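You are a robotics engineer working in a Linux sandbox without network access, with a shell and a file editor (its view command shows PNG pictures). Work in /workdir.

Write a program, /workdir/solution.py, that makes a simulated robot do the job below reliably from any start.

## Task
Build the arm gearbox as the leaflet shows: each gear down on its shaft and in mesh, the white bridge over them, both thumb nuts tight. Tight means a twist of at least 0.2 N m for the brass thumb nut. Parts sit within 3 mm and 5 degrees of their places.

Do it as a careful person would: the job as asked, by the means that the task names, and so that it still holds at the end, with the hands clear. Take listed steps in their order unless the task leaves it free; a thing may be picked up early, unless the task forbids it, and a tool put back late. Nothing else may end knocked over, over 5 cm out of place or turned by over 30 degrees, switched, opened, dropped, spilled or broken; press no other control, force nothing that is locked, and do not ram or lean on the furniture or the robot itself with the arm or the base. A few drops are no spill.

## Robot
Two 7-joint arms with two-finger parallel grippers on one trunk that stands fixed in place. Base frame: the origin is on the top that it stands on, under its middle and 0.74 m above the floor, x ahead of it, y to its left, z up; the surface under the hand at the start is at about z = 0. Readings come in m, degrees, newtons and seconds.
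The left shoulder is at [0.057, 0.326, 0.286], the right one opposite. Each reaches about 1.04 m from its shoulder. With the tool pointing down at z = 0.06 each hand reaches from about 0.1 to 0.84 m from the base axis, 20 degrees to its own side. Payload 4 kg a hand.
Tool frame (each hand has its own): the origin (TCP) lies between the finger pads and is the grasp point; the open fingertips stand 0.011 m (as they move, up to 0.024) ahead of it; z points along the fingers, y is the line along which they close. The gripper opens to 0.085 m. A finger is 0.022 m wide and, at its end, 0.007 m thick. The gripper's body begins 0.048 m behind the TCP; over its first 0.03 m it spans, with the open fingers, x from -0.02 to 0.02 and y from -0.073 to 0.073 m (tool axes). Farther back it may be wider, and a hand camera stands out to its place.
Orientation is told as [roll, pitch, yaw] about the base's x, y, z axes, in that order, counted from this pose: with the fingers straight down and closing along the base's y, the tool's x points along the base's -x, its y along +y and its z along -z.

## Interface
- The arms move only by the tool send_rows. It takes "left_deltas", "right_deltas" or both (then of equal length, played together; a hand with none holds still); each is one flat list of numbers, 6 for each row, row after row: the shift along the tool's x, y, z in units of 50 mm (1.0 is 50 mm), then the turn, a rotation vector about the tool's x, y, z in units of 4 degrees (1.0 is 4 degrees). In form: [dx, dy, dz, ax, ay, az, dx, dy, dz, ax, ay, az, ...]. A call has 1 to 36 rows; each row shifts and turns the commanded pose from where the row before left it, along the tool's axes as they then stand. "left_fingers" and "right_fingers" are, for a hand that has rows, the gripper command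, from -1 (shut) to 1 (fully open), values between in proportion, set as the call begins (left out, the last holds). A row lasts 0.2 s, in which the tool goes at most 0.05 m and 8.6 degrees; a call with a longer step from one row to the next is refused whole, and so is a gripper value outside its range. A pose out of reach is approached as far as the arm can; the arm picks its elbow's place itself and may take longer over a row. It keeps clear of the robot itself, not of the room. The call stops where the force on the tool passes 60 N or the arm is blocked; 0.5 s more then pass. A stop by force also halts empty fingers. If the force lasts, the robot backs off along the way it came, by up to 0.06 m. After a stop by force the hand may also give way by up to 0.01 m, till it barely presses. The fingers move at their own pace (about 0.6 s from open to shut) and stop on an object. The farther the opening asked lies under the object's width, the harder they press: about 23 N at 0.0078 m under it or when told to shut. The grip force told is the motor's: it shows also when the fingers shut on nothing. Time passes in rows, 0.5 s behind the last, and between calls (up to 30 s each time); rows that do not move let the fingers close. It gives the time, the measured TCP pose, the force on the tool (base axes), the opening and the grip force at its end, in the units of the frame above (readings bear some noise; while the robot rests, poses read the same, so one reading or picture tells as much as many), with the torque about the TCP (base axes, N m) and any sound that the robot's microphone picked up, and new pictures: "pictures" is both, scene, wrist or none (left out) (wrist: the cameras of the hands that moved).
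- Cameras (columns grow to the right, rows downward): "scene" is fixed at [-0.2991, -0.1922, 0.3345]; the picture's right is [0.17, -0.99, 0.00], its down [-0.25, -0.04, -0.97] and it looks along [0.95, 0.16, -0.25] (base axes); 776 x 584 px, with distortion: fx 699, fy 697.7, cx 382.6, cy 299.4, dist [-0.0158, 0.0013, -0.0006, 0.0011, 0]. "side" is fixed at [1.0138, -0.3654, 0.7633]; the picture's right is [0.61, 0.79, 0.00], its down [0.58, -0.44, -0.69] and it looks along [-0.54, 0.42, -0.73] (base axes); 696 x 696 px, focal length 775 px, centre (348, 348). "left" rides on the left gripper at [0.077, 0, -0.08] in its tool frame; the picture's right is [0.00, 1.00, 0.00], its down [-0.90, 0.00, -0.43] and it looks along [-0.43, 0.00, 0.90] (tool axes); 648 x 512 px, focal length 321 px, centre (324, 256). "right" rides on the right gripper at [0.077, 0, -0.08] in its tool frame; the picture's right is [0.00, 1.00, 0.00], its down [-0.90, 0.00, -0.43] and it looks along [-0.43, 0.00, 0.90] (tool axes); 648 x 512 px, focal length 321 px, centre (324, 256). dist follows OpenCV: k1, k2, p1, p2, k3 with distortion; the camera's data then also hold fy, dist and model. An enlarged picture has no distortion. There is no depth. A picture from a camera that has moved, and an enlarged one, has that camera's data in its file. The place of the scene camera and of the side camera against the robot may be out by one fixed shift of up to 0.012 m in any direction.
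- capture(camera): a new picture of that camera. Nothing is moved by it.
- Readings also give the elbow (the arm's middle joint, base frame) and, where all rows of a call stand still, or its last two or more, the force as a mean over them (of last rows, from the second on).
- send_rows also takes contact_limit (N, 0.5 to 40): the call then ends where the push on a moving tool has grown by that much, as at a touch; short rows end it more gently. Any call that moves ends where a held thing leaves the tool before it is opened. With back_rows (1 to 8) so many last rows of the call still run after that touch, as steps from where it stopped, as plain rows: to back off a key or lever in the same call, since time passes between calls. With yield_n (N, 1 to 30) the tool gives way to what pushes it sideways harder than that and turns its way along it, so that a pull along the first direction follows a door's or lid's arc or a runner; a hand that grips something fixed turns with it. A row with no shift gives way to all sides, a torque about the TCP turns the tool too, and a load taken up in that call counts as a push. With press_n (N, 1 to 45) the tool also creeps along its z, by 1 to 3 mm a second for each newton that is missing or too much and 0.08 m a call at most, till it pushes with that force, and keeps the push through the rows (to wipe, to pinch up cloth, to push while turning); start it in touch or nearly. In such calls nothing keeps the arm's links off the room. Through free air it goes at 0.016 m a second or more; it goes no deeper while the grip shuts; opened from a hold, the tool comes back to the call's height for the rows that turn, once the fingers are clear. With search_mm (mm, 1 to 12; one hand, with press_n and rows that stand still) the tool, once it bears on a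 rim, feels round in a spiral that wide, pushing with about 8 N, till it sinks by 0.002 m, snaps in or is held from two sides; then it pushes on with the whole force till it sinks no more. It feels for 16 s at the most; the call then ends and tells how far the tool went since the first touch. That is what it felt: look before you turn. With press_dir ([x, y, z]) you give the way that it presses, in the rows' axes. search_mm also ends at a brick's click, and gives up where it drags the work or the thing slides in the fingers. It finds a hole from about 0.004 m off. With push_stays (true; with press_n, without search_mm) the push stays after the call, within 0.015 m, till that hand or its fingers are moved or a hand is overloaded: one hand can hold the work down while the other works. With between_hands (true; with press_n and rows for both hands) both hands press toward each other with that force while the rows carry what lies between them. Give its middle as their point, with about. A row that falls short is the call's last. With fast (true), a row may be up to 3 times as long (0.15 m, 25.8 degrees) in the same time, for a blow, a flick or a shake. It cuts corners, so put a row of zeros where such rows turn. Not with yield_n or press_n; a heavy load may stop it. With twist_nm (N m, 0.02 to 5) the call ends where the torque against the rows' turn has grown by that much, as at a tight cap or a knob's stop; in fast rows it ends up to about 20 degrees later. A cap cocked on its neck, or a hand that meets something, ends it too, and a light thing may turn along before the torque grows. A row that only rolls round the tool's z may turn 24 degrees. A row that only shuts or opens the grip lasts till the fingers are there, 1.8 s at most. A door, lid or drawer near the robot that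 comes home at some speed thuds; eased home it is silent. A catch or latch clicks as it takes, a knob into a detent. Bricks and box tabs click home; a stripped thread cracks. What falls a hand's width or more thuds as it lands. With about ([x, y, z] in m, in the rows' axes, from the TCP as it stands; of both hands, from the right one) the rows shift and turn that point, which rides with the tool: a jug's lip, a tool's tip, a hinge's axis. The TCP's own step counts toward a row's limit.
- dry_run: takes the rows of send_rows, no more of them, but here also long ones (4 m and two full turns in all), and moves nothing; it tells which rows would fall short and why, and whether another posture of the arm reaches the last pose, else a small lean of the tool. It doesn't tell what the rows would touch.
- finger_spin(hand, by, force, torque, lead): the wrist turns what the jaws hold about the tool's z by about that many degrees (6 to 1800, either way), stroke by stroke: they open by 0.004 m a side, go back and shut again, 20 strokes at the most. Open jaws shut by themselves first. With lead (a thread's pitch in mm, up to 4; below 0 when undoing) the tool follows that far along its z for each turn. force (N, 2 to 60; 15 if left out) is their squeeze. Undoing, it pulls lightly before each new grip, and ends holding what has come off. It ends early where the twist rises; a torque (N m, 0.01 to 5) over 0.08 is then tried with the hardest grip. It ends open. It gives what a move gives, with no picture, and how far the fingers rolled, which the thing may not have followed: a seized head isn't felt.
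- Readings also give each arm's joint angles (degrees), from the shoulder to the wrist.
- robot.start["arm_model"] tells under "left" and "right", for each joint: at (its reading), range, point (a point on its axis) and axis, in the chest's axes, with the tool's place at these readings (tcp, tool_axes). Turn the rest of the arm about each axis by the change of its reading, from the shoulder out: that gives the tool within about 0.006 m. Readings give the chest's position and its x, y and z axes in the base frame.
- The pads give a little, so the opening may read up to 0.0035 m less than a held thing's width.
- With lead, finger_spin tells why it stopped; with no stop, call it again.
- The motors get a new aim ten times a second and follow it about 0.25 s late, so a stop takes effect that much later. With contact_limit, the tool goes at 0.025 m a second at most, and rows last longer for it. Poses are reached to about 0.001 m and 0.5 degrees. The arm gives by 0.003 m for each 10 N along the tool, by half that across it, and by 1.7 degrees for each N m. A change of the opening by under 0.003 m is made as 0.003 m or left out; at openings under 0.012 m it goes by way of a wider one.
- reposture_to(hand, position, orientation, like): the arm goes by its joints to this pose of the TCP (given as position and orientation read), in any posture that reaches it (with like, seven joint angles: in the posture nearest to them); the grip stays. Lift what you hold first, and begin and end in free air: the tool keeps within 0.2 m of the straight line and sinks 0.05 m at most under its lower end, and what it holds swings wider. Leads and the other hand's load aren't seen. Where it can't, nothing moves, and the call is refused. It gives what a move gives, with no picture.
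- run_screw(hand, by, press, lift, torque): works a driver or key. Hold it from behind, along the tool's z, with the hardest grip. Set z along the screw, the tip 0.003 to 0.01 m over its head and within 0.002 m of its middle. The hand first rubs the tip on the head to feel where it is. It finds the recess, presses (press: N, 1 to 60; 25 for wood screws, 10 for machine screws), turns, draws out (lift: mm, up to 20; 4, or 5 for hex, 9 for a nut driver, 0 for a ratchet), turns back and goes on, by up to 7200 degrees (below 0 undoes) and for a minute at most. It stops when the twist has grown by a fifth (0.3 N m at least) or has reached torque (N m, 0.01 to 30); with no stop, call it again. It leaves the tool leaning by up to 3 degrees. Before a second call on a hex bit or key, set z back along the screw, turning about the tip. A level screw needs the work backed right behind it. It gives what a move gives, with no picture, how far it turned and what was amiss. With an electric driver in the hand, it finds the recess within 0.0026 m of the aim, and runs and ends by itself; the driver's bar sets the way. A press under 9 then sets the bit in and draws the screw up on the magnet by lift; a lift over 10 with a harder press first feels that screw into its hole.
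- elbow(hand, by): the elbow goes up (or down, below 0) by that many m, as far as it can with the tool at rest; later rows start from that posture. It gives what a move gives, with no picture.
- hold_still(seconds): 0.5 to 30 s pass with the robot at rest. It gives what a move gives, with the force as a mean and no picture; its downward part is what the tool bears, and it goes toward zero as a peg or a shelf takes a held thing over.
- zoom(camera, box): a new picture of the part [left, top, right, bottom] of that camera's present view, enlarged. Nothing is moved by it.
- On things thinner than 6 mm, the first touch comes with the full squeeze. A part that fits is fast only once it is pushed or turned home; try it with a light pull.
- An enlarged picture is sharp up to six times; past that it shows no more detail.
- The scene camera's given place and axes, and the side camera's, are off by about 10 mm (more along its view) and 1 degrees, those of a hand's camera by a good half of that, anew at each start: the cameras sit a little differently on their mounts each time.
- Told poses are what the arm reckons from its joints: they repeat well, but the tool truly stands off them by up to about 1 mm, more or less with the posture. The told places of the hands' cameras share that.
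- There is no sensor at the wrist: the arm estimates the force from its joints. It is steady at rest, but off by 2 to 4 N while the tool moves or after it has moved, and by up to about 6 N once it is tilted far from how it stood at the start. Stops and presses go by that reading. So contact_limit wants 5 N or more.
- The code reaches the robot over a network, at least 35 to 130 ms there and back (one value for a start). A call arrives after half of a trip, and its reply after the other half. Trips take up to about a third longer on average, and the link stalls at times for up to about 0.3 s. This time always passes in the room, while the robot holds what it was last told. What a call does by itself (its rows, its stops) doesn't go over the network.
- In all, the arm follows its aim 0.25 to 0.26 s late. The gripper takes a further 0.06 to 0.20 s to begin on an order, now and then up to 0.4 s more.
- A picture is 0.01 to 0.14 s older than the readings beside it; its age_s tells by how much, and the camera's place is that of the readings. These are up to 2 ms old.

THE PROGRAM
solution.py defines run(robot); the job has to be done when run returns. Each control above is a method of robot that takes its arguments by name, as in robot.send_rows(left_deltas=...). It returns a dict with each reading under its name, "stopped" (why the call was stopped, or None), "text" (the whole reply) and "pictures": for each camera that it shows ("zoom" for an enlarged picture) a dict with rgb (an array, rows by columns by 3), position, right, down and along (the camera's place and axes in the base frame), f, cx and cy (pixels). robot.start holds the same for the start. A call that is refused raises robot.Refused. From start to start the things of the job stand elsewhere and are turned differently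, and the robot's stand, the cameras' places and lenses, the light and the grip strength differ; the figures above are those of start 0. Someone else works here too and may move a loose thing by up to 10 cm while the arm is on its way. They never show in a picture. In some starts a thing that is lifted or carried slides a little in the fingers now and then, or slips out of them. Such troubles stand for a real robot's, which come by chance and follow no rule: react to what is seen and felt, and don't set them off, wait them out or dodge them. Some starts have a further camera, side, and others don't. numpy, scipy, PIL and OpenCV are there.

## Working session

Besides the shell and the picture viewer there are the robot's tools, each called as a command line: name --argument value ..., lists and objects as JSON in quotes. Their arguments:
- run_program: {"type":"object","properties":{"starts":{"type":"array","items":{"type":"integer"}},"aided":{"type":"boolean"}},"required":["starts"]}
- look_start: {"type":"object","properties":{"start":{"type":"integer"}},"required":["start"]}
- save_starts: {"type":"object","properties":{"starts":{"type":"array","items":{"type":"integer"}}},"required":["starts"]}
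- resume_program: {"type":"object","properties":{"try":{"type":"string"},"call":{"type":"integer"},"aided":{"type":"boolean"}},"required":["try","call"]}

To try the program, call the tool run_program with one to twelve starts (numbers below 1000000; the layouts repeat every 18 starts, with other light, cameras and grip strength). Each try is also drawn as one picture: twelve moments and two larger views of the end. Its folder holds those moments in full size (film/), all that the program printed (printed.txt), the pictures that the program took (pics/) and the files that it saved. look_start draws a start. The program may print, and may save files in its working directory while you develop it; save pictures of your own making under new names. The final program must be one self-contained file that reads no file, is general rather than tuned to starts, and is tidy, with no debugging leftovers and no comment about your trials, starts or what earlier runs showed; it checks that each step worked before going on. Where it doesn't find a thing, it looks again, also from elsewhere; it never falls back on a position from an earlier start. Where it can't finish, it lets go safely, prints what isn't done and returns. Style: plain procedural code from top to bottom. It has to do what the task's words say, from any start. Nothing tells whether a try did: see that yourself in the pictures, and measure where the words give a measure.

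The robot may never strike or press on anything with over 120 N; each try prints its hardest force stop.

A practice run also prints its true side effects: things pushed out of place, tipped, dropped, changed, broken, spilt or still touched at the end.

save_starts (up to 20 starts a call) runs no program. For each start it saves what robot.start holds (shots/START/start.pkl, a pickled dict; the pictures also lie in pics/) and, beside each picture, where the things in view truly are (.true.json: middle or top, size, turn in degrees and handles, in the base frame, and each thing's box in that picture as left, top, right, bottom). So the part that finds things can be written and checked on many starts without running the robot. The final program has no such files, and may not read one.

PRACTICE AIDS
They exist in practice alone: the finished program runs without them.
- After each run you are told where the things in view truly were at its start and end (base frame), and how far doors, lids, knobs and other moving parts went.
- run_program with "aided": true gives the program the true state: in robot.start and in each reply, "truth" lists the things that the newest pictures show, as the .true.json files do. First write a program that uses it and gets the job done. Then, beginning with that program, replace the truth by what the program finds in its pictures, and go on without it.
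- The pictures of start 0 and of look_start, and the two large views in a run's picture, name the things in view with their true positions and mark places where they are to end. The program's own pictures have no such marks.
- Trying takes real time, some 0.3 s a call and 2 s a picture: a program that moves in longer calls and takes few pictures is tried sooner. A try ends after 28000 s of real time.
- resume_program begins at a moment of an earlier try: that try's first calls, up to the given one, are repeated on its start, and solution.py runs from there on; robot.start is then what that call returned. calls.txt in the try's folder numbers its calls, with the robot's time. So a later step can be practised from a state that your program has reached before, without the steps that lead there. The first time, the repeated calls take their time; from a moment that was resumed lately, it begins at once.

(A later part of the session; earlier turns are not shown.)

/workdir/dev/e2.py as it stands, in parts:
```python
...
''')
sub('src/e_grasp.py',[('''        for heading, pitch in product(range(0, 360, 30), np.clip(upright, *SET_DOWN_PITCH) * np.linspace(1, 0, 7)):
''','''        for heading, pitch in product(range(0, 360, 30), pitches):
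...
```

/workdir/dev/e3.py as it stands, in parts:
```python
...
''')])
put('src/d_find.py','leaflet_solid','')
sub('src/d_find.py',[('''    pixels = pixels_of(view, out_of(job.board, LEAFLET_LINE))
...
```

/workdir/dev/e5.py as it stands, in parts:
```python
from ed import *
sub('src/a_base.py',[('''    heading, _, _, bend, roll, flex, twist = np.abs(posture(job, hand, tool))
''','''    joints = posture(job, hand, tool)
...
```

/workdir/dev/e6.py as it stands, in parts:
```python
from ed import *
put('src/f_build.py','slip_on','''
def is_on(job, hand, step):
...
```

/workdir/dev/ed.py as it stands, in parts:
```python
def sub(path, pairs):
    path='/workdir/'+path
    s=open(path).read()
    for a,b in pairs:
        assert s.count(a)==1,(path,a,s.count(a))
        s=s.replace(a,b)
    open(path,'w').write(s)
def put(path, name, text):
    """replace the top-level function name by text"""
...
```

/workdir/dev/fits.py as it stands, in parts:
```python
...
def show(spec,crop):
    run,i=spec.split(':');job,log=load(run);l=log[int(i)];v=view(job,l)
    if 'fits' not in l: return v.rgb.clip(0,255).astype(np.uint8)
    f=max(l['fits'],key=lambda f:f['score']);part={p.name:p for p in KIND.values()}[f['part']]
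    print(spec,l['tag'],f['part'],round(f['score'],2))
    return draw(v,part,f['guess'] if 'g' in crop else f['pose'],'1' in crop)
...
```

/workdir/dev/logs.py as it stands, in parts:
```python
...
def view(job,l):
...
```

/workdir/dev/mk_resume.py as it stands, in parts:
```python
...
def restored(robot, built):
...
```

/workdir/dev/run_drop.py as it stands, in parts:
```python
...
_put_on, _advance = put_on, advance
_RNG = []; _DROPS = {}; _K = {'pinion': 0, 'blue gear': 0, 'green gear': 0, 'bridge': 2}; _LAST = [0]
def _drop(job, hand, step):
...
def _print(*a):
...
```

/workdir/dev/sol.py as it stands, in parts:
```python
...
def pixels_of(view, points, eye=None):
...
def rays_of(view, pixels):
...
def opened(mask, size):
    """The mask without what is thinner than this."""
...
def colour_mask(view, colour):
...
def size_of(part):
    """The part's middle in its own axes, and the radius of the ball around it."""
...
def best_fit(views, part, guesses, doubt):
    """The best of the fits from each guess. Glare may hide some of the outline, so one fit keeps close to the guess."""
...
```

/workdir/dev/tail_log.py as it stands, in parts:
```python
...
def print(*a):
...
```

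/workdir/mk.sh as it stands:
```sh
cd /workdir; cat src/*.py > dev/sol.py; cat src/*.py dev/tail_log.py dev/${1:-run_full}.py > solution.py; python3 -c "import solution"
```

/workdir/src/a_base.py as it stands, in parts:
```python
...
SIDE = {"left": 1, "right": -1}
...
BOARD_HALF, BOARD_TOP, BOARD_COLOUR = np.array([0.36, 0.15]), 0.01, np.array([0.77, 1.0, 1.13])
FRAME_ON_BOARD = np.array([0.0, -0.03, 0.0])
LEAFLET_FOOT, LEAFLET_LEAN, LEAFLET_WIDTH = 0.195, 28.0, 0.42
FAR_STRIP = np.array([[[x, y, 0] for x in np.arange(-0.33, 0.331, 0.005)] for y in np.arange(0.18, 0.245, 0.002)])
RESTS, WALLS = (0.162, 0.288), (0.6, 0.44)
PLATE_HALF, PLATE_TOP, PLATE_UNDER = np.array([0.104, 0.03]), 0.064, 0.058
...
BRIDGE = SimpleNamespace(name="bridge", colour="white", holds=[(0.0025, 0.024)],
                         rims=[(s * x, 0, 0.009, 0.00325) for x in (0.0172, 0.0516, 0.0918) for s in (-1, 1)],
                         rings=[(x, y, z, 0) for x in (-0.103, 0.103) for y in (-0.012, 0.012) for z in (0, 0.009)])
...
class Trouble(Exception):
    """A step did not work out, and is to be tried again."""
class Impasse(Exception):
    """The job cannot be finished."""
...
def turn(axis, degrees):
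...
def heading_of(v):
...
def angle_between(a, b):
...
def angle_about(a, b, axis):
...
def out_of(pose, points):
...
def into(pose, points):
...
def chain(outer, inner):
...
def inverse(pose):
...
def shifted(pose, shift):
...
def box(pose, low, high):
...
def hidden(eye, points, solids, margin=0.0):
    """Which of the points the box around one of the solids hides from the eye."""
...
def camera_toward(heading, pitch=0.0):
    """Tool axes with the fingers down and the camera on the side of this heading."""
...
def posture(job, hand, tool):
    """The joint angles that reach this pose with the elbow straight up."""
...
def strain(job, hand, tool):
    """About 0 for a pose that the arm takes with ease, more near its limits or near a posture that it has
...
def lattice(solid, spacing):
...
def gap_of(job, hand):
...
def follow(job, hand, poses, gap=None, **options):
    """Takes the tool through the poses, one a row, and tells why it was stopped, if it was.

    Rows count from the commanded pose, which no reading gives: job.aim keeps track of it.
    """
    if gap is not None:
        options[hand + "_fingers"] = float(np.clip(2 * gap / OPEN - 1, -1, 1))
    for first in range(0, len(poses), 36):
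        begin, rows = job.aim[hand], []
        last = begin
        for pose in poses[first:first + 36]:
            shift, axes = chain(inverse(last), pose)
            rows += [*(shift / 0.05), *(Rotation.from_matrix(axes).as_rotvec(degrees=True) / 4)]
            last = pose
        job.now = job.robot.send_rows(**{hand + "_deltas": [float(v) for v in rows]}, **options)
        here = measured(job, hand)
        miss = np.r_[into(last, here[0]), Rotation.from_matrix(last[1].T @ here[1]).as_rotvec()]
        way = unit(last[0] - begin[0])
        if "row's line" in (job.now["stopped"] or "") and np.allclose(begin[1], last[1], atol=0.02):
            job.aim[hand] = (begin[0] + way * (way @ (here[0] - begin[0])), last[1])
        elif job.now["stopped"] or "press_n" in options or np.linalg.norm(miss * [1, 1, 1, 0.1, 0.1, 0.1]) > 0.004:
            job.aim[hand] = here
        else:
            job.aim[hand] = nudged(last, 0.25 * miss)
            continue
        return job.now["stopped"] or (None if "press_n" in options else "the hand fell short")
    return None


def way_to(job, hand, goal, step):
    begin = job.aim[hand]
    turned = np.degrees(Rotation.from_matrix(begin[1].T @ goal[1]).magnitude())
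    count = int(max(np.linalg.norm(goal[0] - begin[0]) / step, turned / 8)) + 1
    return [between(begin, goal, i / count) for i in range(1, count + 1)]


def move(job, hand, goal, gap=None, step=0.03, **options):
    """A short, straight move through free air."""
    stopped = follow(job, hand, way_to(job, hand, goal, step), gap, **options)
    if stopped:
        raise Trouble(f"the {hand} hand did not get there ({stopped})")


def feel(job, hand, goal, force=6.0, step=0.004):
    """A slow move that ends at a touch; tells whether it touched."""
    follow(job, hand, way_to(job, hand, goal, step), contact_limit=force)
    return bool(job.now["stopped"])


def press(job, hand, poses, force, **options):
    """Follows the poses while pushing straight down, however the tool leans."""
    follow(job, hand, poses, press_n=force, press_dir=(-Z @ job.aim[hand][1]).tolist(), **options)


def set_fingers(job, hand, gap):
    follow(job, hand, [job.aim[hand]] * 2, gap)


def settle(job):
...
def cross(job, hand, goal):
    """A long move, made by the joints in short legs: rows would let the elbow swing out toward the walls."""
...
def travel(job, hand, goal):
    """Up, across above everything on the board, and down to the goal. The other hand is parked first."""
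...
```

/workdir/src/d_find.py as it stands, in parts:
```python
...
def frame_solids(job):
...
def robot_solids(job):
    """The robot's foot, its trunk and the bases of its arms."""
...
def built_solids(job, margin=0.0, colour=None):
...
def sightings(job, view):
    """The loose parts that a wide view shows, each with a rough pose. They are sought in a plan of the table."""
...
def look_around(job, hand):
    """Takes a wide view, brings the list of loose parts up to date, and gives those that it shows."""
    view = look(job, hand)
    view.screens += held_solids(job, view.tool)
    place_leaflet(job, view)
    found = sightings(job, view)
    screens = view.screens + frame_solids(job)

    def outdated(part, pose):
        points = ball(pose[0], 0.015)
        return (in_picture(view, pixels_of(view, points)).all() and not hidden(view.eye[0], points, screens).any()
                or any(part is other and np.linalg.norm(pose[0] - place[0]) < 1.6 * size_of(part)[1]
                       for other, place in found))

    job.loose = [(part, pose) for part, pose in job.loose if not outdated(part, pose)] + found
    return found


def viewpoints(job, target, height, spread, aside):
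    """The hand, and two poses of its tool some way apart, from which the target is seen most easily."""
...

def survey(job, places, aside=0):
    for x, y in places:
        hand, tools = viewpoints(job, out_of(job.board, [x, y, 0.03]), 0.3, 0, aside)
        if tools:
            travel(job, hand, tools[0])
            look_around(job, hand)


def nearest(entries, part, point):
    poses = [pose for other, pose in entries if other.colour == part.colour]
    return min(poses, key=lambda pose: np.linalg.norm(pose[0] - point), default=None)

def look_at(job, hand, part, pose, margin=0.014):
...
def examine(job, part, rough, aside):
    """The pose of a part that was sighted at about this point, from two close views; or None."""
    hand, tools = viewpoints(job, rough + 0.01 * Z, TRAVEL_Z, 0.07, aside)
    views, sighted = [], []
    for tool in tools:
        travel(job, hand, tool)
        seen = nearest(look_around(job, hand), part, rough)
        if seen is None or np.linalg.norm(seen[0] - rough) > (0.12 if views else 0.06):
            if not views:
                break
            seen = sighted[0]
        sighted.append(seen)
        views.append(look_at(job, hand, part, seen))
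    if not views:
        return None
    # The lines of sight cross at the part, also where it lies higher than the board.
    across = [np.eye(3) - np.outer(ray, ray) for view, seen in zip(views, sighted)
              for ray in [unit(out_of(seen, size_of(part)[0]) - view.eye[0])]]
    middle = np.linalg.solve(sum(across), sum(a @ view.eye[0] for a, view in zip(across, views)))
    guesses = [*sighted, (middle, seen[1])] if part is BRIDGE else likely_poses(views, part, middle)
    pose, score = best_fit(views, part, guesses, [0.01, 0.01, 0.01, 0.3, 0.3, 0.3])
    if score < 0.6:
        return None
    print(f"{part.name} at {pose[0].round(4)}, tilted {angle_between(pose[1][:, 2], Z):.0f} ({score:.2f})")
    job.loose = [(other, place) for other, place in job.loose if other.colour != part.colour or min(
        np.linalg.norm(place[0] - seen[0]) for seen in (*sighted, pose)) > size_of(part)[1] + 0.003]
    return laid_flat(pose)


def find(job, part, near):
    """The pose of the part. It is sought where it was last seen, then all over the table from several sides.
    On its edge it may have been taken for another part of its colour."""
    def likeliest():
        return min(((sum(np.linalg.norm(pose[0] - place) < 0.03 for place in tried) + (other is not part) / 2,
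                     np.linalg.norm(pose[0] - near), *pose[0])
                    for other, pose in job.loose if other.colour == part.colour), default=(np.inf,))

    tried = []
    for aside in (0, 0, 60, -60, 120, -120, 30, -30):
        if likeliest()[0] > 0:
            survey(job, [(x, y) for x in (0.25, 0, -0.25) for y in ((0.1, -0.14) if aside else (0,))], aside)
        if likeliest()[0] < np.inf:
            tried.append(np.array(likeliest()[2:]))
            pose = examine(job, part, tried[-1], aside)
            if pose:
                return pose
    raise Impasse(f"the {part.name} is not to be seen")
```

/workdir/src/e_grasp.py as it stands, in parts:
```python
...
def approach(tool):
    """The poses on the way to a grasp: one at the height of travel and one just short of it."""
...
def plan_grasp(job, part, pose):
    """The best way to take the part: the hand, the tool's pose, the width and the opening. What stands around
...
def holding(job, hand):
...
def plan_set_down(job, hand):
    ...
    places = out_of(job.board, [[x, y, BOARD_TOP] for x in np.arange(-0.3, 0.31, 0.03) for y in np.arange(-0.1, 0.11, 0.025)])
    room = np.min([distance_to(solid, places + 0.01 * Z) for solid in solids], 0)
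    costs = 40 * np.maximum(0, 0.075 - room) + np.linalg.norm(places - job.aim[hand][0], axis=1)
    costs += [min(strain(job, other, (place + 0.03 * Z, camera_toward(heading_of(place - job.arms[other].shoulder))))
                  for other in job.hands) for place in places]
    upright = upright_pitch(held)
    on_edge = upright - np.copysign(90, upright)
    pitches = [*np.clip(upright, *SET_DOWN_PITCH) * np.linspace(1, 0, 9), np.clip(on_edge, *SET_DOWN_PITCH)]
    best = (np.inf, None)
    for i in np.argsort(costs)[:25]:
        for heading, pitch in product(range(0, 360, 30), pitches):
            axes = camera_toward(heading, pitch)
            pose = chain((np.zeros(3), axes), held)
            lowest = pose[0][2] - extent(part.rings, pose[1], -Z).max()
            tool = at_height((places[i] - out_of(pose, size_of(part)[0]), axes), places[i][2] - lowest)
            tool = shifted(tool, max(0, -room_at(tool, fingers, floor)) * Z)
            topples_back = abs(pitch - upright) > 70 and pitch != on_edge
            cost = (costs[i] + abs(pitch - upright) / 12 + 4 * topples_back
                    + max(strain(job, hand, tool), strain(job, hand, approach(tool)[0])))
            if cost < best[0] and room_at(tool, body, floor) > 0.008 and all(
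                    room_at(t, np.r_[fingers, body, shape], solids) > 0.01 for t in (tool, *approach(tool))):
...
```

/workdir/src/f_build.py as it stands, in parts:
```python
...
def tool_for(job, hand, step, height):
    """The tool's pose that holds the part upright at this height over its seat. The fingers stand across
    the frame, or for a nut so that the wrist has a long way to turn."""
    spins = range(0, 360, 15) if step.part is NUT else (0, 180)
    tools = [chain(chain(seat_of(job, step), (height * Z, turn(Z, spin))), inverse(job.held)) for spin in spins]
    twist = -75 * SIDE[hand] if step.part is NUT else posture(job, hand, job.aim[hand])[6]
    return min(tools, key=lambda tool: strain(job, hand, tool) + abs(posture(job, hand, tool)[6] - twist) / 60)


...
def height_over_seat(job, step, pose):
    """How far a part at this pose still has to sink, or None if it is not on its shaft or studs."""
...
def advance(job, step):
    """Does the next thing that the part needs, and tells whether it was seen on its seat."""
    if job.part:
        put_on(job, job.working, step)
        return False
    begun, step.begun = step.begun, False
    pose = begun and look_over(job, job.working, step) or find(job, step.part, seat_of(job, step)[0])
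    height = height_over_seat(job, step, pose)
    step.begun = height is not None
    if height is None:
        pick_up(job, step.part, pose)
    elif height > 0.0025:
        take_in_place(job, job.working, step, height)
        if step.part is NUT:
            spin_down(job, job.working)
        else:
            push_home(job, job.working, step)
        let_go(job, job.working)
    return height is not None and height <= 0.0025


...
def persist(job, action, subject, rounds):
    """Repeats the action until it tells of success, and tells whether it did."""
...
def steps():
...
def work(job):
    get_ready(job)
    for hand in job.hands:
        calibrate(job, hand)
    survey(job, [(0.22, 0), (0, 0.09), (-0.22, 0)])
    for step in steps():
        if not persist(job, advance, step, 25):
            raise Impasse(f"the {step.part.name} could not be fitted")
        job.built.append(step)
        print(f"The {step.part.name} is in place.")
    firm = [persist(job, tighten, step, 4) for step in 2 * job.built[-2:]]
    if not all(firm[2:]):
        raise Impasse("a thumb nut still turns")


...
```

```bash
cd /workdir/dev; cat > e7.py <<'EOF'
from ed import *
sub('src/d_find.py',[('''    """Takes a wide view, brings the list of loose parts up to date, and gives those that it shows."""''',
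'''    """Takes a wide view, notes in it the parts that it shows, and brings the list of loose parts up to date."""'''),
('''    found = sightings(job, view)
    screens =''','''    view.parts = sightings(job, view)
    screens ='''),('for other, place in found))','for other, place in view.parts))'),
('''pose)] + found
    return found
''','''pose)] + view.parts
    return view
'''),('nearest(look_around(job, hand), part, rough)','nearest(look_around(job, hand).parts, part, rough)'),
('''    if score < 0.6:
        return None
    print(''','''    if score < 0.6 or part is BRIDGE and abs(pose[1][2, 1]) > 0.35:
        return None
    print('''),
('''    """The pose of the part. It is sought where it was last seen, then all over the table from several sides.
    On its edge it may have been taken for another part of its colour."""''','''    """The pose of the part, or None. It is sought where it was last seen, then all over the table from
    several sides. On its edge it may have been taken for another part of its colour."""'''),
('''    raise Impasse(f"the {part.name} is not to be seen")
''','''    return None


def white_votes(job, view, points):
    """For each point 1 where the view shows white, -2 where it does not, and 0 where it shows something known."""
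    pixels = np.stack(np.meshgrid(*(np.arange(0, n, 2) for n in view.size)), -1)
    known = [job.leaflet, *view.screens, *frame_solids(job), *built_solids(job), *robot_solids(job)]
    free = ~hidden(view.eye[0], view.eye[0] + rays_of(view, pixels.reshape(-1, 2)), known, 0.003)
    votes = np.where(opened(colour_mask(view, "white"), 3)[::2, ::2], 1, -2) * free.reshape(pixels.shape[:2])
    return ndimage.map_coordinates(votes.T, pixels_of(view, points).T / 2, order=0)


def find_fallen_bridge(job):
    """A rough pose of a bridge that leans on the frame or stands on its edge, or None.
    It lies along those points in space that show white from all sides."""
    points = lattice(box(job.board, [-0.42, -0.27, 0.005], [0.42, 0.22, 0.125]), 0.004)
    votes = sum(white_votes(job, view, points) for aside in (60, -60) for view in survey(job, ALL_OVER, aside))
    if np.max(votes) < 3:
        return None
    points = points[votes >= votes.max() / 2]
    near = np.linalg.norm(points - np.median(points, 0), axis=1) < 0.15
    for reach in (0.04, 0.025, 0.02, 0.02):
        if near.sum() < 100:
            return None
        middle, way = points[near].mean(0), np.linalg.eigh(np.cov(points[near].T))[1][:, 2]
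        near = np.linalg.norm(np.cross(points - middle, way), axis=1) < reach
    # Only the end away from the frame is sure to show.
    way *= np.sign(way @ (job.frame[0] + PLATE_TOP * Z - middle))
    middle += way * (np.percentile((points[near] - middle) @ way, 1) + BRIDGE.rings[-1][0])
    axes = turn(Z, heading_of(way)) @ turn(Y, angle_between(way, Z) - 90)
    return middle - axes @ size_of(BRIDGE)[0], axes
'''),('survey(job, [(x, y) for x in (0.25, 0, -0.25) for y in ((0.1, -0.14) if aside else (0,))], aside)','survey(job, ALL_OVER if aside else ALONG_BOARD, aside)')])
put('src/d_find.py','survey','''
def survey(job, places, aside=0):
    """Wide views of these places on the board."""
    views = []
    for x, y in places:
        hand, tools = viewpoints(job, out_of(job.board, [x, y, 0.03]), 0.3, 0, aside)
        if tools:
            travel(job, hand, tools[0])
            views.append(look_around(job, hand))
    return views
''')
sub('src/a_base.py',[('''FRAME_ON_BOARD = np.array([0.0, -0.03, 0.0])
''','''FRAME_ON_BOARD = np.array([0.0, -0.03, 0.0])
ALONG_BOARD, ALL_OVER = [(0.22, 0), (0, 0.09), (-0.22, 0)], list(product((0.25, 0, -0.25), (0.1, -0.14)))
''')])
sub('src/f_build.py',[('survey(job, [(0.22, 0), (0, 0.09), (-0.22, 0)])','survey(job, ALONG_BOARD)'),
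('''    height = height_over_seat(job, step, pose)
    step.begun = height is not None
    if height is None:
        pick_up(job, step.part, pose)
''','''    rough = pose is None and step.part is BRIDGE
    if rough:
        pose = find_fallen_bridge(job)
    if pose is None:
        raise Impasse(f"the {step.part.name} is not to be seen")
    height = height_over_seat(job, step, pose)
    step.begun = height is not None
    if height is None:
        pick_up(job, step.part, pose, rough)
'''),('''    return min(tools, key=lambda tool: strain(job, hand, tool) + abs(posture(job, hand, tool)[6] - twist) / 60)
''','''    return min(tools, key=lambda tool: strain(job, hand, tool) + abs(posture(job, hand, tool)[6] - twist) / 60)
''')])
put('src/e_grasp.py','pick_up','''
def still_there(job, hand, part, pose):
    """The part's pose as it is seen just before the fingers."""
    doubt = [0.004, 0.004, 0.0001, 0.001, 0.001, 0.03 if part is BRIDGE else 0.0001]
    now, score = best_fit([look_at(job, hand, part, pose)], part, [pose], doubt)
    print(f"{part.name} before the fingers: off by {(1000 * (now[0] - pose[0])).round(1)} mm ({score:.2f})")
    if score < 0.55 or np.linalg.norm(now[0] - pose[0]) > 0.006:
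        raise Trouble(f"the {part.name} is not where it was seen")
    return now


def pick_up(job, part, pose, rough):
    """Takes the part from where it lies. From here on job.held tells how it sits in the fingers."""
    hand, tool, width, opening = plan_grasp(job, part, pose)
    high, close = approach(tool)
    travel(job, hand, high)
    move(job, hand, close, opening)
    if part is not BRIDGE:
        pose = (pose[0], pose[1] @ turn(Z, angle_about(pose[1][:, 1], tool[1][:, 1], pose[1][:, 2])))
    held = chain(inverse(tool), pose)
    if not rough:
        tool = chain(still_there(job, hand, part, pose), inverse(held))
    feel(job, hand, tool)
    if into(tool, job.aim[hand][0])[2] < -0.003:
        raise Trouble(f"the fingers met something on the way to the {part.name}")
    set_fingers(job, hand, 0)
    if not holding(job, hand) or not rough and abs(gap_of(job, hand) - width) > 0.005:
        set_fingers(job, hand, opening)
        raise Trouble(f"the fingers missed the {part.name}")
    job.part, job.held, job.tries = part, held, 0
    raised = shifted(job.aim[hand], 0.025 * Z)
    move(job, hand, raised, step=0.013)
    droop = size_of(part)[1] * abs(pose[1][2, 0])
    move(job, hand, shifted(approach(raised)[0], droop * Z))
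''')
sub('src/e_grasp.py',[('''            axes = camera_toward(heading, pitch)
            pose = chain((np.zeros''','''            axes = camera_toward(heading, pitch) @ turn(held[1][:, 0], roll)
            pose = chain((np.zeros'''),('''    best = (np.inf, None)
    for i in''','''    # A bridge that is held by its faces is set down aslant, so that it falls flat.
    roll = 35 if part is BRIDGE and gap_of(job, hand) < 0.015 else 0
    best = (np.inf, None)
    for i in''')])
EOF
python3 e7.py; cd ..; sh mk.sh; cat > dev/x_bridge.py <<'EOF'
_find = find
def find(job, part, near):
    if not hasattr(job, 'once'): job.once = 1; return None
    return _find(job, part, near)
def _run(robot):
    job = restored(robot, 4); job.refused = {h: [] for h in SIDE}; job.working = min(SIDE, key=lambda h: job.aim[h][0][2])
    _print(persist(job, advance, steps()[4], 25), [l[3:] for l in _TRACE if l.startswith('>>') and 'frame moved' not in l])
EOF
python3 dev/mk_resume.py 026_start19 dev/x_bridge.py
```

```text
(no output)
```

resume_program --try "026_start19" --call 281 --aided true

```text
start 19: the program ran to its end; ended at 701 s after 120 calls; force stops 0; side effects: none; picture: runs/036_start19/film.png
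truly, at the start (base frame, m): motor pinion middle [0.231, -0.25, 0.019], turned 15.0 degrees; blue double gear middle [0.232, 0.415, 0.019], turned 30.0 degrees; yellow double gear middle [0.299, -0.086, 0.019], turned -84.0 degrees; output gear middle [0.344, 0.402, 0.019], turned 41.0 degrees; shaft bridge middle [0.37, -0.155, 0.025], turned -90.0 degrees; brass thumb nut middle [0.422, 0.085, 0.017], turned -142.0 degrees; brass thumb nut middle [0.457, 0.336, 0.012], turned -58.0 degrees; gearbox leaflet middle [0.606, 0.057, 0.133], turned -90.0 degrees; gearbox frame middle [0.27, 0.07, 0.065], turned -90.0 degrees; gearbox board middle [0.3, 0.07, 0.01], turned -90.0 degrees
truly, at the end (base frame, m): motor pinion middle [0.27, 0.122, 0.074], turned -105.0 degrees; blue double gear middle [0.27, 0.087, 0.074], turned -158.0 degrees; yellow double gear middle [0.27, 0.053, 0.084], turned -135.0 degrees; output gear middle [0.27, 0.018, 0.093], turned -71.0 degrees; shaft bridge middle [0.27, 0.07, 0.108], turned -90.0 degrees; brass thumb nut middle [0.422, 0.085, 0.017], turned -142.0 degrees; brass thumb nut middle [0.457, 0.336, 0.012], turned -58.0 degrees; gearbox frame middle [0.27, 0.07, 0.065], turned -90.0 degrees; gearbox board middle [0.3, 0.07, 0.01], turned -90.0 degrees; gearbox leaflet middle [0.606, 0.057, 0.133], turned -90.0 degrees
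True ['p13 bridge in the fingers: slid [-5.9 -0.2  7. ] mm, turned [-0.3 -0.6  1. ] (0.19)', 'p18 bridge at [0.4084 0.1963 0.0101], tilted 0 (0.90)', 'p19 bridge before the fingers: off by [ 0.5 -0.2  0.1] mm (0.87)', 'p20 bridge in the fingers: slid [ 0.2 -0.   0. ] mm, turned [ 0.2 -0.3 -0.2] (0.91)', 'p22 bridge in the fingers: slid [-0.1  0.   2.7] mm, turned [ 0.  -0.1 -0.1] (0.95)', 'p22 bridge held at [0.3 0.4 0.2]', 'p22 bridge held at [0.3 0.4 0.2]', 'p22 bridge held at [0.3 0.4 0.2]', 'p22 bridge held at [0.3 0.4 0.2]', 'p22 bridge held at [0.3 0.4 0.2]', 'p24 bridge inspected: [ 0.3 -0.3 -0.1] mm (0.78)']
```

```bash
cd /workdir; python3 dev/mk_resume.py 026_start22 dev/x_bridge.py
```

```text
(no output)
```

resume_program --try "026_start22" --call 253 --aided true

```text
start 22: the program ran to its end; ended at 661 s after 155 calls; force stops 0; side effects: none; picture: runs/037_start22/film.png
truly, at the start (base frame, m): motor pinion middle [0.66, -0.171, 0.009], turned -74.0 degrees; blue double gear middle [0.558, -0.127, 0.019], turned -147.0 degrees; yellow double gear middle [0.595, 0.064, 0.019], turned 105.0 degrees; output gear middle [0.188, 0.068, 0.019], turned 160.0 degrees; shaft bridge middle [0.755, 0.07, 0.025], turned 0.0 degrees; brass thumb nut middle [0.532, 0.077, 0.017], turned -167.0 degrees; brass thumb nut middle [0.298, 0.141, 0.017], turned 11.0 degrees; gearbox leaflet middle [0.513, 0.301, 0.133], turned 3.0 degrees; gearbox frame middle [0.53, -0.03, 0.065], turned 0.0 degrees; gearbox board middle [0.53, 0.0, 0.01], turned 0.0 degrees
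truly, at the end (base frame, m): motor pinion middle [0.479, -0.03, 0.074], turned 180.0 degrees; blue double gear middle [0.513, -0.03, 0.074], turned -148.0 degrees; yellow double gear middle [0.547, -0.03, 0.084], turned 120.0 degrees; output gear middle [0.582, -0.03, 0.093], turned 83.0 degrees; shaft bridge middle [0.53, -0.03, 0.108], turned 0.0 degrees; brass thumb nut middle [0.532, 0.077, 0.017], turned -167.0 degrees; brass thumb nut middle [0.298, 0.141, 0.017], turned 11.0 degrees; gearbox frame middle [0.53, -0.03, 0.065], turned 0.0 degrees; gearbox board middle [0.53, 0.0, 0.01], turned 0.0 degrees; gearbox leaflet middle [0.513, 0.301, 0.133], turned 3.0 degrees
True ['p13 bridge in the fingers: slid [ 2.9 -1.1  2.5] mm, turned [-2.3 -0.8 -0.8] (0.12)', 'p30 bridge at [ 0.3145 -0.0231  0.0103], tilted 1 (0.94)', 'p31 bridge before the fingers: off by [-0.2 -0.1 -0. ] mm (0.95)', 'p32 bridge in the fingers: slid [-0.7 -0.2  0. ] mm, turned [-0.3  0.1 -0.1] (0.93)', 'p34 bridge in the fingers: slid [-0.1 -0.   0.1] mm, turned [ 0.1 -0.1 -0. ] (0.92)', 'p34 bridge held at [-0.   0.3  0.1]', 'p34 bridge held at [-0.   0.3  0.1]', 'p34 bridge held at [-0.   0.3  0.1]', 'p34 bridge held at [-0.   0.3  0.1]', 'p34 bridge held at [-0.   0.3  0.1]', 'p36 bridge inspected: [0.4 0.5 0.7] mm (0.85)']
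```

```bash
cd /workdir; sed -i "s/_K = {'pinion': 0, 'blue gear': 0, 'green gear': 0, 'bridge': 2}/_K = {'pinion': 1, 'blue gear': 0, 'yellow gear': 0, 'green gear': 1, 'bridge': 2}/" dev/run_drop.py; sh mk.sh run_drop
```

```text
(no output)
```

run_program --starts '[30,41,46,47,60,64,13,14]' --aided true

```text
start 30: the simulator could not run this start; take another

start 41: the program ran to its end; ended at 2983 s after 1733 calls; force stops 0; side effects: none; picture: runs/038_start41/film.png
truly, at the start (base frame, m): motor pinion middle [0.692, -0.167, 0.009], turned 80.0 degrees; blue double gear middle [0.389, -0.145, 0.019], turned 147.0 degrees; yellow double gear middle [0.685, 0.017, 0.019], turned 98.0 degrees; output gear middle [0.203, 0.083, 0.019], turned 97.0 degrees; shaft bridge middle [0.755, 0.07, 0.025], turned 0.0 degrees; brass thumb nut middle [0.518, 0.047, 0.017], turned 91.0 degrees; brass thumb nut middle [0.269, 0.141, 0.017], turned 79.0 degrees; gearbox leaflet middle [0.531, 0.305, 0.133], turned -3.0 degrees; gearbox frame middle [0.53, -0.03, 0.065], turned 0.0 degrees; gearbox board middle [0.53, 0.0, 0.01], turned 0.0 degrees
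truly, at the end (base frame, m): motor pinion middle [0.478, -0.03, 0.074], turned 14.0 degrees; blue double gear middle [0.513, -0.03, 0.074], turned 56.0 degrees; yellow double gear middle [0.547, -0.03, 0.084], turned 142.0 degrees; output gear middle [0.581, -0.03, 0.093], turned 29.0 degrees; shaft bridge middle [0.53, -0.03, 0.108], turned 180.0 degrees; brass thumb nut middle [0.438, -0.03, 0.125], turned -63.0 degrees; brass thumb nut middle [0.782, -0.208, 0.007], turned 114.0 degrees; gearbox leaflet middle [0.531, 0.305, 0.133], turned -3.0 degrees
[59] == DROP pinion frame [-0.1   0.03]
[209] the right hand did not get there (stopped (right hand): the held thing left the tool)
[272] the right hand did not get there (stopped in row 2 (right hand): the held thing left the tool)
[301] == DROP bridge frame [ 0.07 -0.  ]
[546] the right hand did not get there (stopped in row 4 (right hand): the held thing left the tool)
[574] == DROP bridge frame [-0.01  0.02]
[855] == DROP thumb nut edge [-0.19  0.16]
[884] == DROP thumb nut frame [ 0.1  -0.04]
[1084] the right hand did not get there (stopped (right hand): the held thing left the tool)
[1201] the thumb nut is not where it was seen
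[1220] the thumb nut is not where it was seen
[1724] Not finished, because the thumb nut could not be fitted. Not done: fitting the thumb nut, tightening the thumb nuts.
rss 908

start 46: the program did not end by itself; ended at 730 s after 461 calls; force stops 0; side effects: gb board is still touched; picture: runs/038_start46/film.png
truly, at the start (base frame, m): motor pinion middle [0.683, -0.125, 0.019], turned 1.0 degrees; blue double gear middle [0.402, -0.121, 0.019], turned -99.0 degrees; yellow double gear middle [0.634, 0.146, 0.019], turned 22.0 degrees; output gear middle [0.269, 0.047, 0.019], turned 167.0 degrees; shaft bridge middle [0.755, 0.07, 0.025], turned 0.0 degrees; brass thumb nut middle [0.543, 0.148, 0.017], turned 167.0 degrees; brass thumb nut middle [0.285, 0.125, 0.017], turned -163.0 degrees; gearbox leaflet middle [0.55, 0.304, 0.133], turned -4.0 degrees; gearbox frame middle [0.53, -0.03, 0.065], turned 0.0 degrees; gearbox board middle [0.53, 0.0, 0.01], turned 0.0 degrees
truly, at the end (base frame, m): motor pinion middle [0.479, -0.03, 0.074], turned 132.0 degrees; blue double gear middle [0.513, -0.03, 0.074], turned -129.0 degrees; yellow double gear middle [0.547, -0.03, 0.084], turned -37.0 degrees; output gear middle [0.582, -0.03, 0.093], turned -2.0 degrees; shaft bridge middle [0.624, 0.034, 0.015], turned 167.0 degrees; brass thumb nut middle [0.543, 0.148, 0.017], turned 167.0 degrees; brass thumb nut middle [0.285, 0.125, 0.017], turned -163.0 degrees; gearbox board middle [0.53, 0.0, 0.01], turned 0.0 degrees; gearbox frame middle [0.53, -0.03, 0.065], turned 0.0 degrees; gearbox leaflet middle [0.55, 0.304, 0.133], turned -4.0 degrees
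[59] == DROP pinion frame [-0.08 -0.05]
[213] == DROP green gear frame [-0.12 -0.01]
[281] == DROP bridge frame [0.05 0.03]
[300] the fingers met something on the way to the bridge
[320] the fingers met something on the way to the bridge

start 47: the simulator could not run this start; take another

start 60: the simulator could not run this start; take another

start 64: the program ran to its end; ended at 2616 s after 1319 calls; force stops 0; side effects: none; picture: runs/038_start64/film.png
truly, at the start (base frame, m): motor pinion middle [0.683, -0.125, 0.019], turned 1.0 degrees; blue double gear middle [0.402, -0.121, 0.019], turned -99.0 degrees; yellow double gear middle [0.634, 0.146, 0.019], turned 22.0 degrees; output gear middle [0.269, 0.047, 0.019], turned 167.0 degrees; shaft bridge middle [0.755, 0.07, 0.025], turned 0.0 degrees; brass thumb nut middle [0.543, 0.148, 0.017], turned 167.0 degrees; brass thumb nut middle [0.285, 0.125, 0.017], turned -163.0 degrees; gearbox frame middle [0.53, -0.03, 0.065], turned 0.0 degrees; gearbox board middle [0.53, 0.0, 0.01], turned 0.0 degrees; gearbox leaflet middle [0.551, 0.304, 0.133], turned -4.0 degrees
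truly, at the end (base frame, m): motor pinion middle [0.478, -0.032, 0.074], turned -83.0 degrees; blue double gear middle [0.512, -0.031, 0.074], turned -129.0 degrees; yellow double gear middle [0.546, -0.031, 0.084], turned -36.0 degrees; output gear middle [0.581, -0.031, 0.093], turned -61.0 degrees; shaft bridge middle [0.529, -0.031, 0.108], turned -179.0 degrees; brass thumb nut middle [0.437, -0.032, 0.125], turned 108.0 degrees; brass thumb nut middle [0.599, 0.1, 0.017], turned -136.0 degrees; gearbox leaflet middle [0.551, 0.305, 0.133], turned -4.0 degrees
[52] the fingers missed the pinion
[81] == DROP pinion frame [ 0.04 -0.05]
[102] the right hand did not get there (the hand fell short)
[247] == DROP green gear edge [-0.19  0.16]
[329] == DROP bridge frame [-0.09 -0.08]
[356] == DROP bridge frame [-0.08 -0.05]
[640] == DROP thumb nut edge [-0.06  0.15]
[704] == DROP thumb nut frame [ 0.07 -0.07]
[722] the thumb nut is not where it was seen
[741] the thumb nut is not where it was seen
[1305] Not finished, because the thumb nut could not be fitted. Not done: fitting the thumb nut, tightening the thumb nuts.
rss 982

start 13: the simulator could not run this start; take another

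start 14: the program ran to its end; ended at 1601 s after 934 calls; force stops 0; side effects: none; picture: runs/038_start14/film.png
truly, at the start (base frame, m): motor pinion middle [0.202, -0.128, 0.019], turned 89.0 degrees; blue double gear middle [0.218, 0.231, 0.019], turned 10.0 degrees; yellow double gear middle [0.509, -0.164, 0.016], turned -174.0 degrees; output gear middle [0.513, 0.298, 0.016], turned -4.0 degrees; shaft bridge middle [0.42, -0.205, 0.025], turned -90.0 degrees; brass thumb nut middle [0.428, 0.015, 0.017], turned 149.0 degrees; brass thumb nut middle [0.42, 0.265, 0.017], turned -90.0 degrees; gearbox frame middle [0.32, 0.02, 0.065], turned -90.0 degrees; gearbox board middle [0.35, 0.02, 0.01], turned -90.0 degrees; gearbox leaflet middle [0.665, 0.043, 0.133], turned -89.0 degrees
truly, at the end (base frame, m): motor pinion middle [0.32, 0.072, 0.074], turned 78.0 degrees; blue double gear middle [0.321, 0.037, 0.074], turned -56.0 degrees; yellow double gear middle [0.321, 0.003, 0.084], turned 33.0 degrees; output gear middle [0.321, -0.032, 0.093], turned -142.0 degrees; shaft bridge middle [0.267, -0.06, 0.018], turned -91.0 degrees; brass thumb nut middle [0.428, 0.015, 0.017], turned 149.0 degrees; brass thumb nut middle [0.42, 0.265, 0.017], turned -90.0 degrees
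[81] == DROP pinion frame [0. 0.]
[275] the right hand did not get there (stopped (right hand): the held thing left the tool)
[348] == DROP green gear edge [0.05 0.16]
[439] == DROP bridge frame [ 0.12 -0.07]
[458] the fingers met something on the way to the bridge
[473] no hand can take the bridge where it lies
[533] no hand can take the bridge where it lies
[552] the fingers met something on the way to the bridge
[928] Not finished, because the bridge could not be fitted. Not done: fitting the bridge, fitting the thumb nut, fitting the thumb nut, tightening the thumb nuts.
rss 1847
```

```bash
cd /workdir && ls && wc -l src/*.py && cat mk.sh && ls runs | tail -20
```

```text
dev
mk.sh
pics
runs
shots
solution.py
src
start0
  395 src/a_base.py
  345 src/b_see.py
  129 src/c_fit.py
  224 src/d_find.py
  187 src/e_grasp.py
  268 src/f_build.py
 1548 total
cd /workdir; cat src/*.py > dev/sol.py; cat src/*.py dev/tail_log.py dev/${1:-run_full}.py > solution.py; python3 -c "import solution"
029_start1016
029_start1017
029_start1018
029_start1019
030_start1016
031_start1015
032_start1015
033_start1016
034_start1016
035_start1015
036_start19
037_start22
038_start13
038_start14
038_start30
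038_start41
038_start46
038_start47
038_start60
038_start64
```

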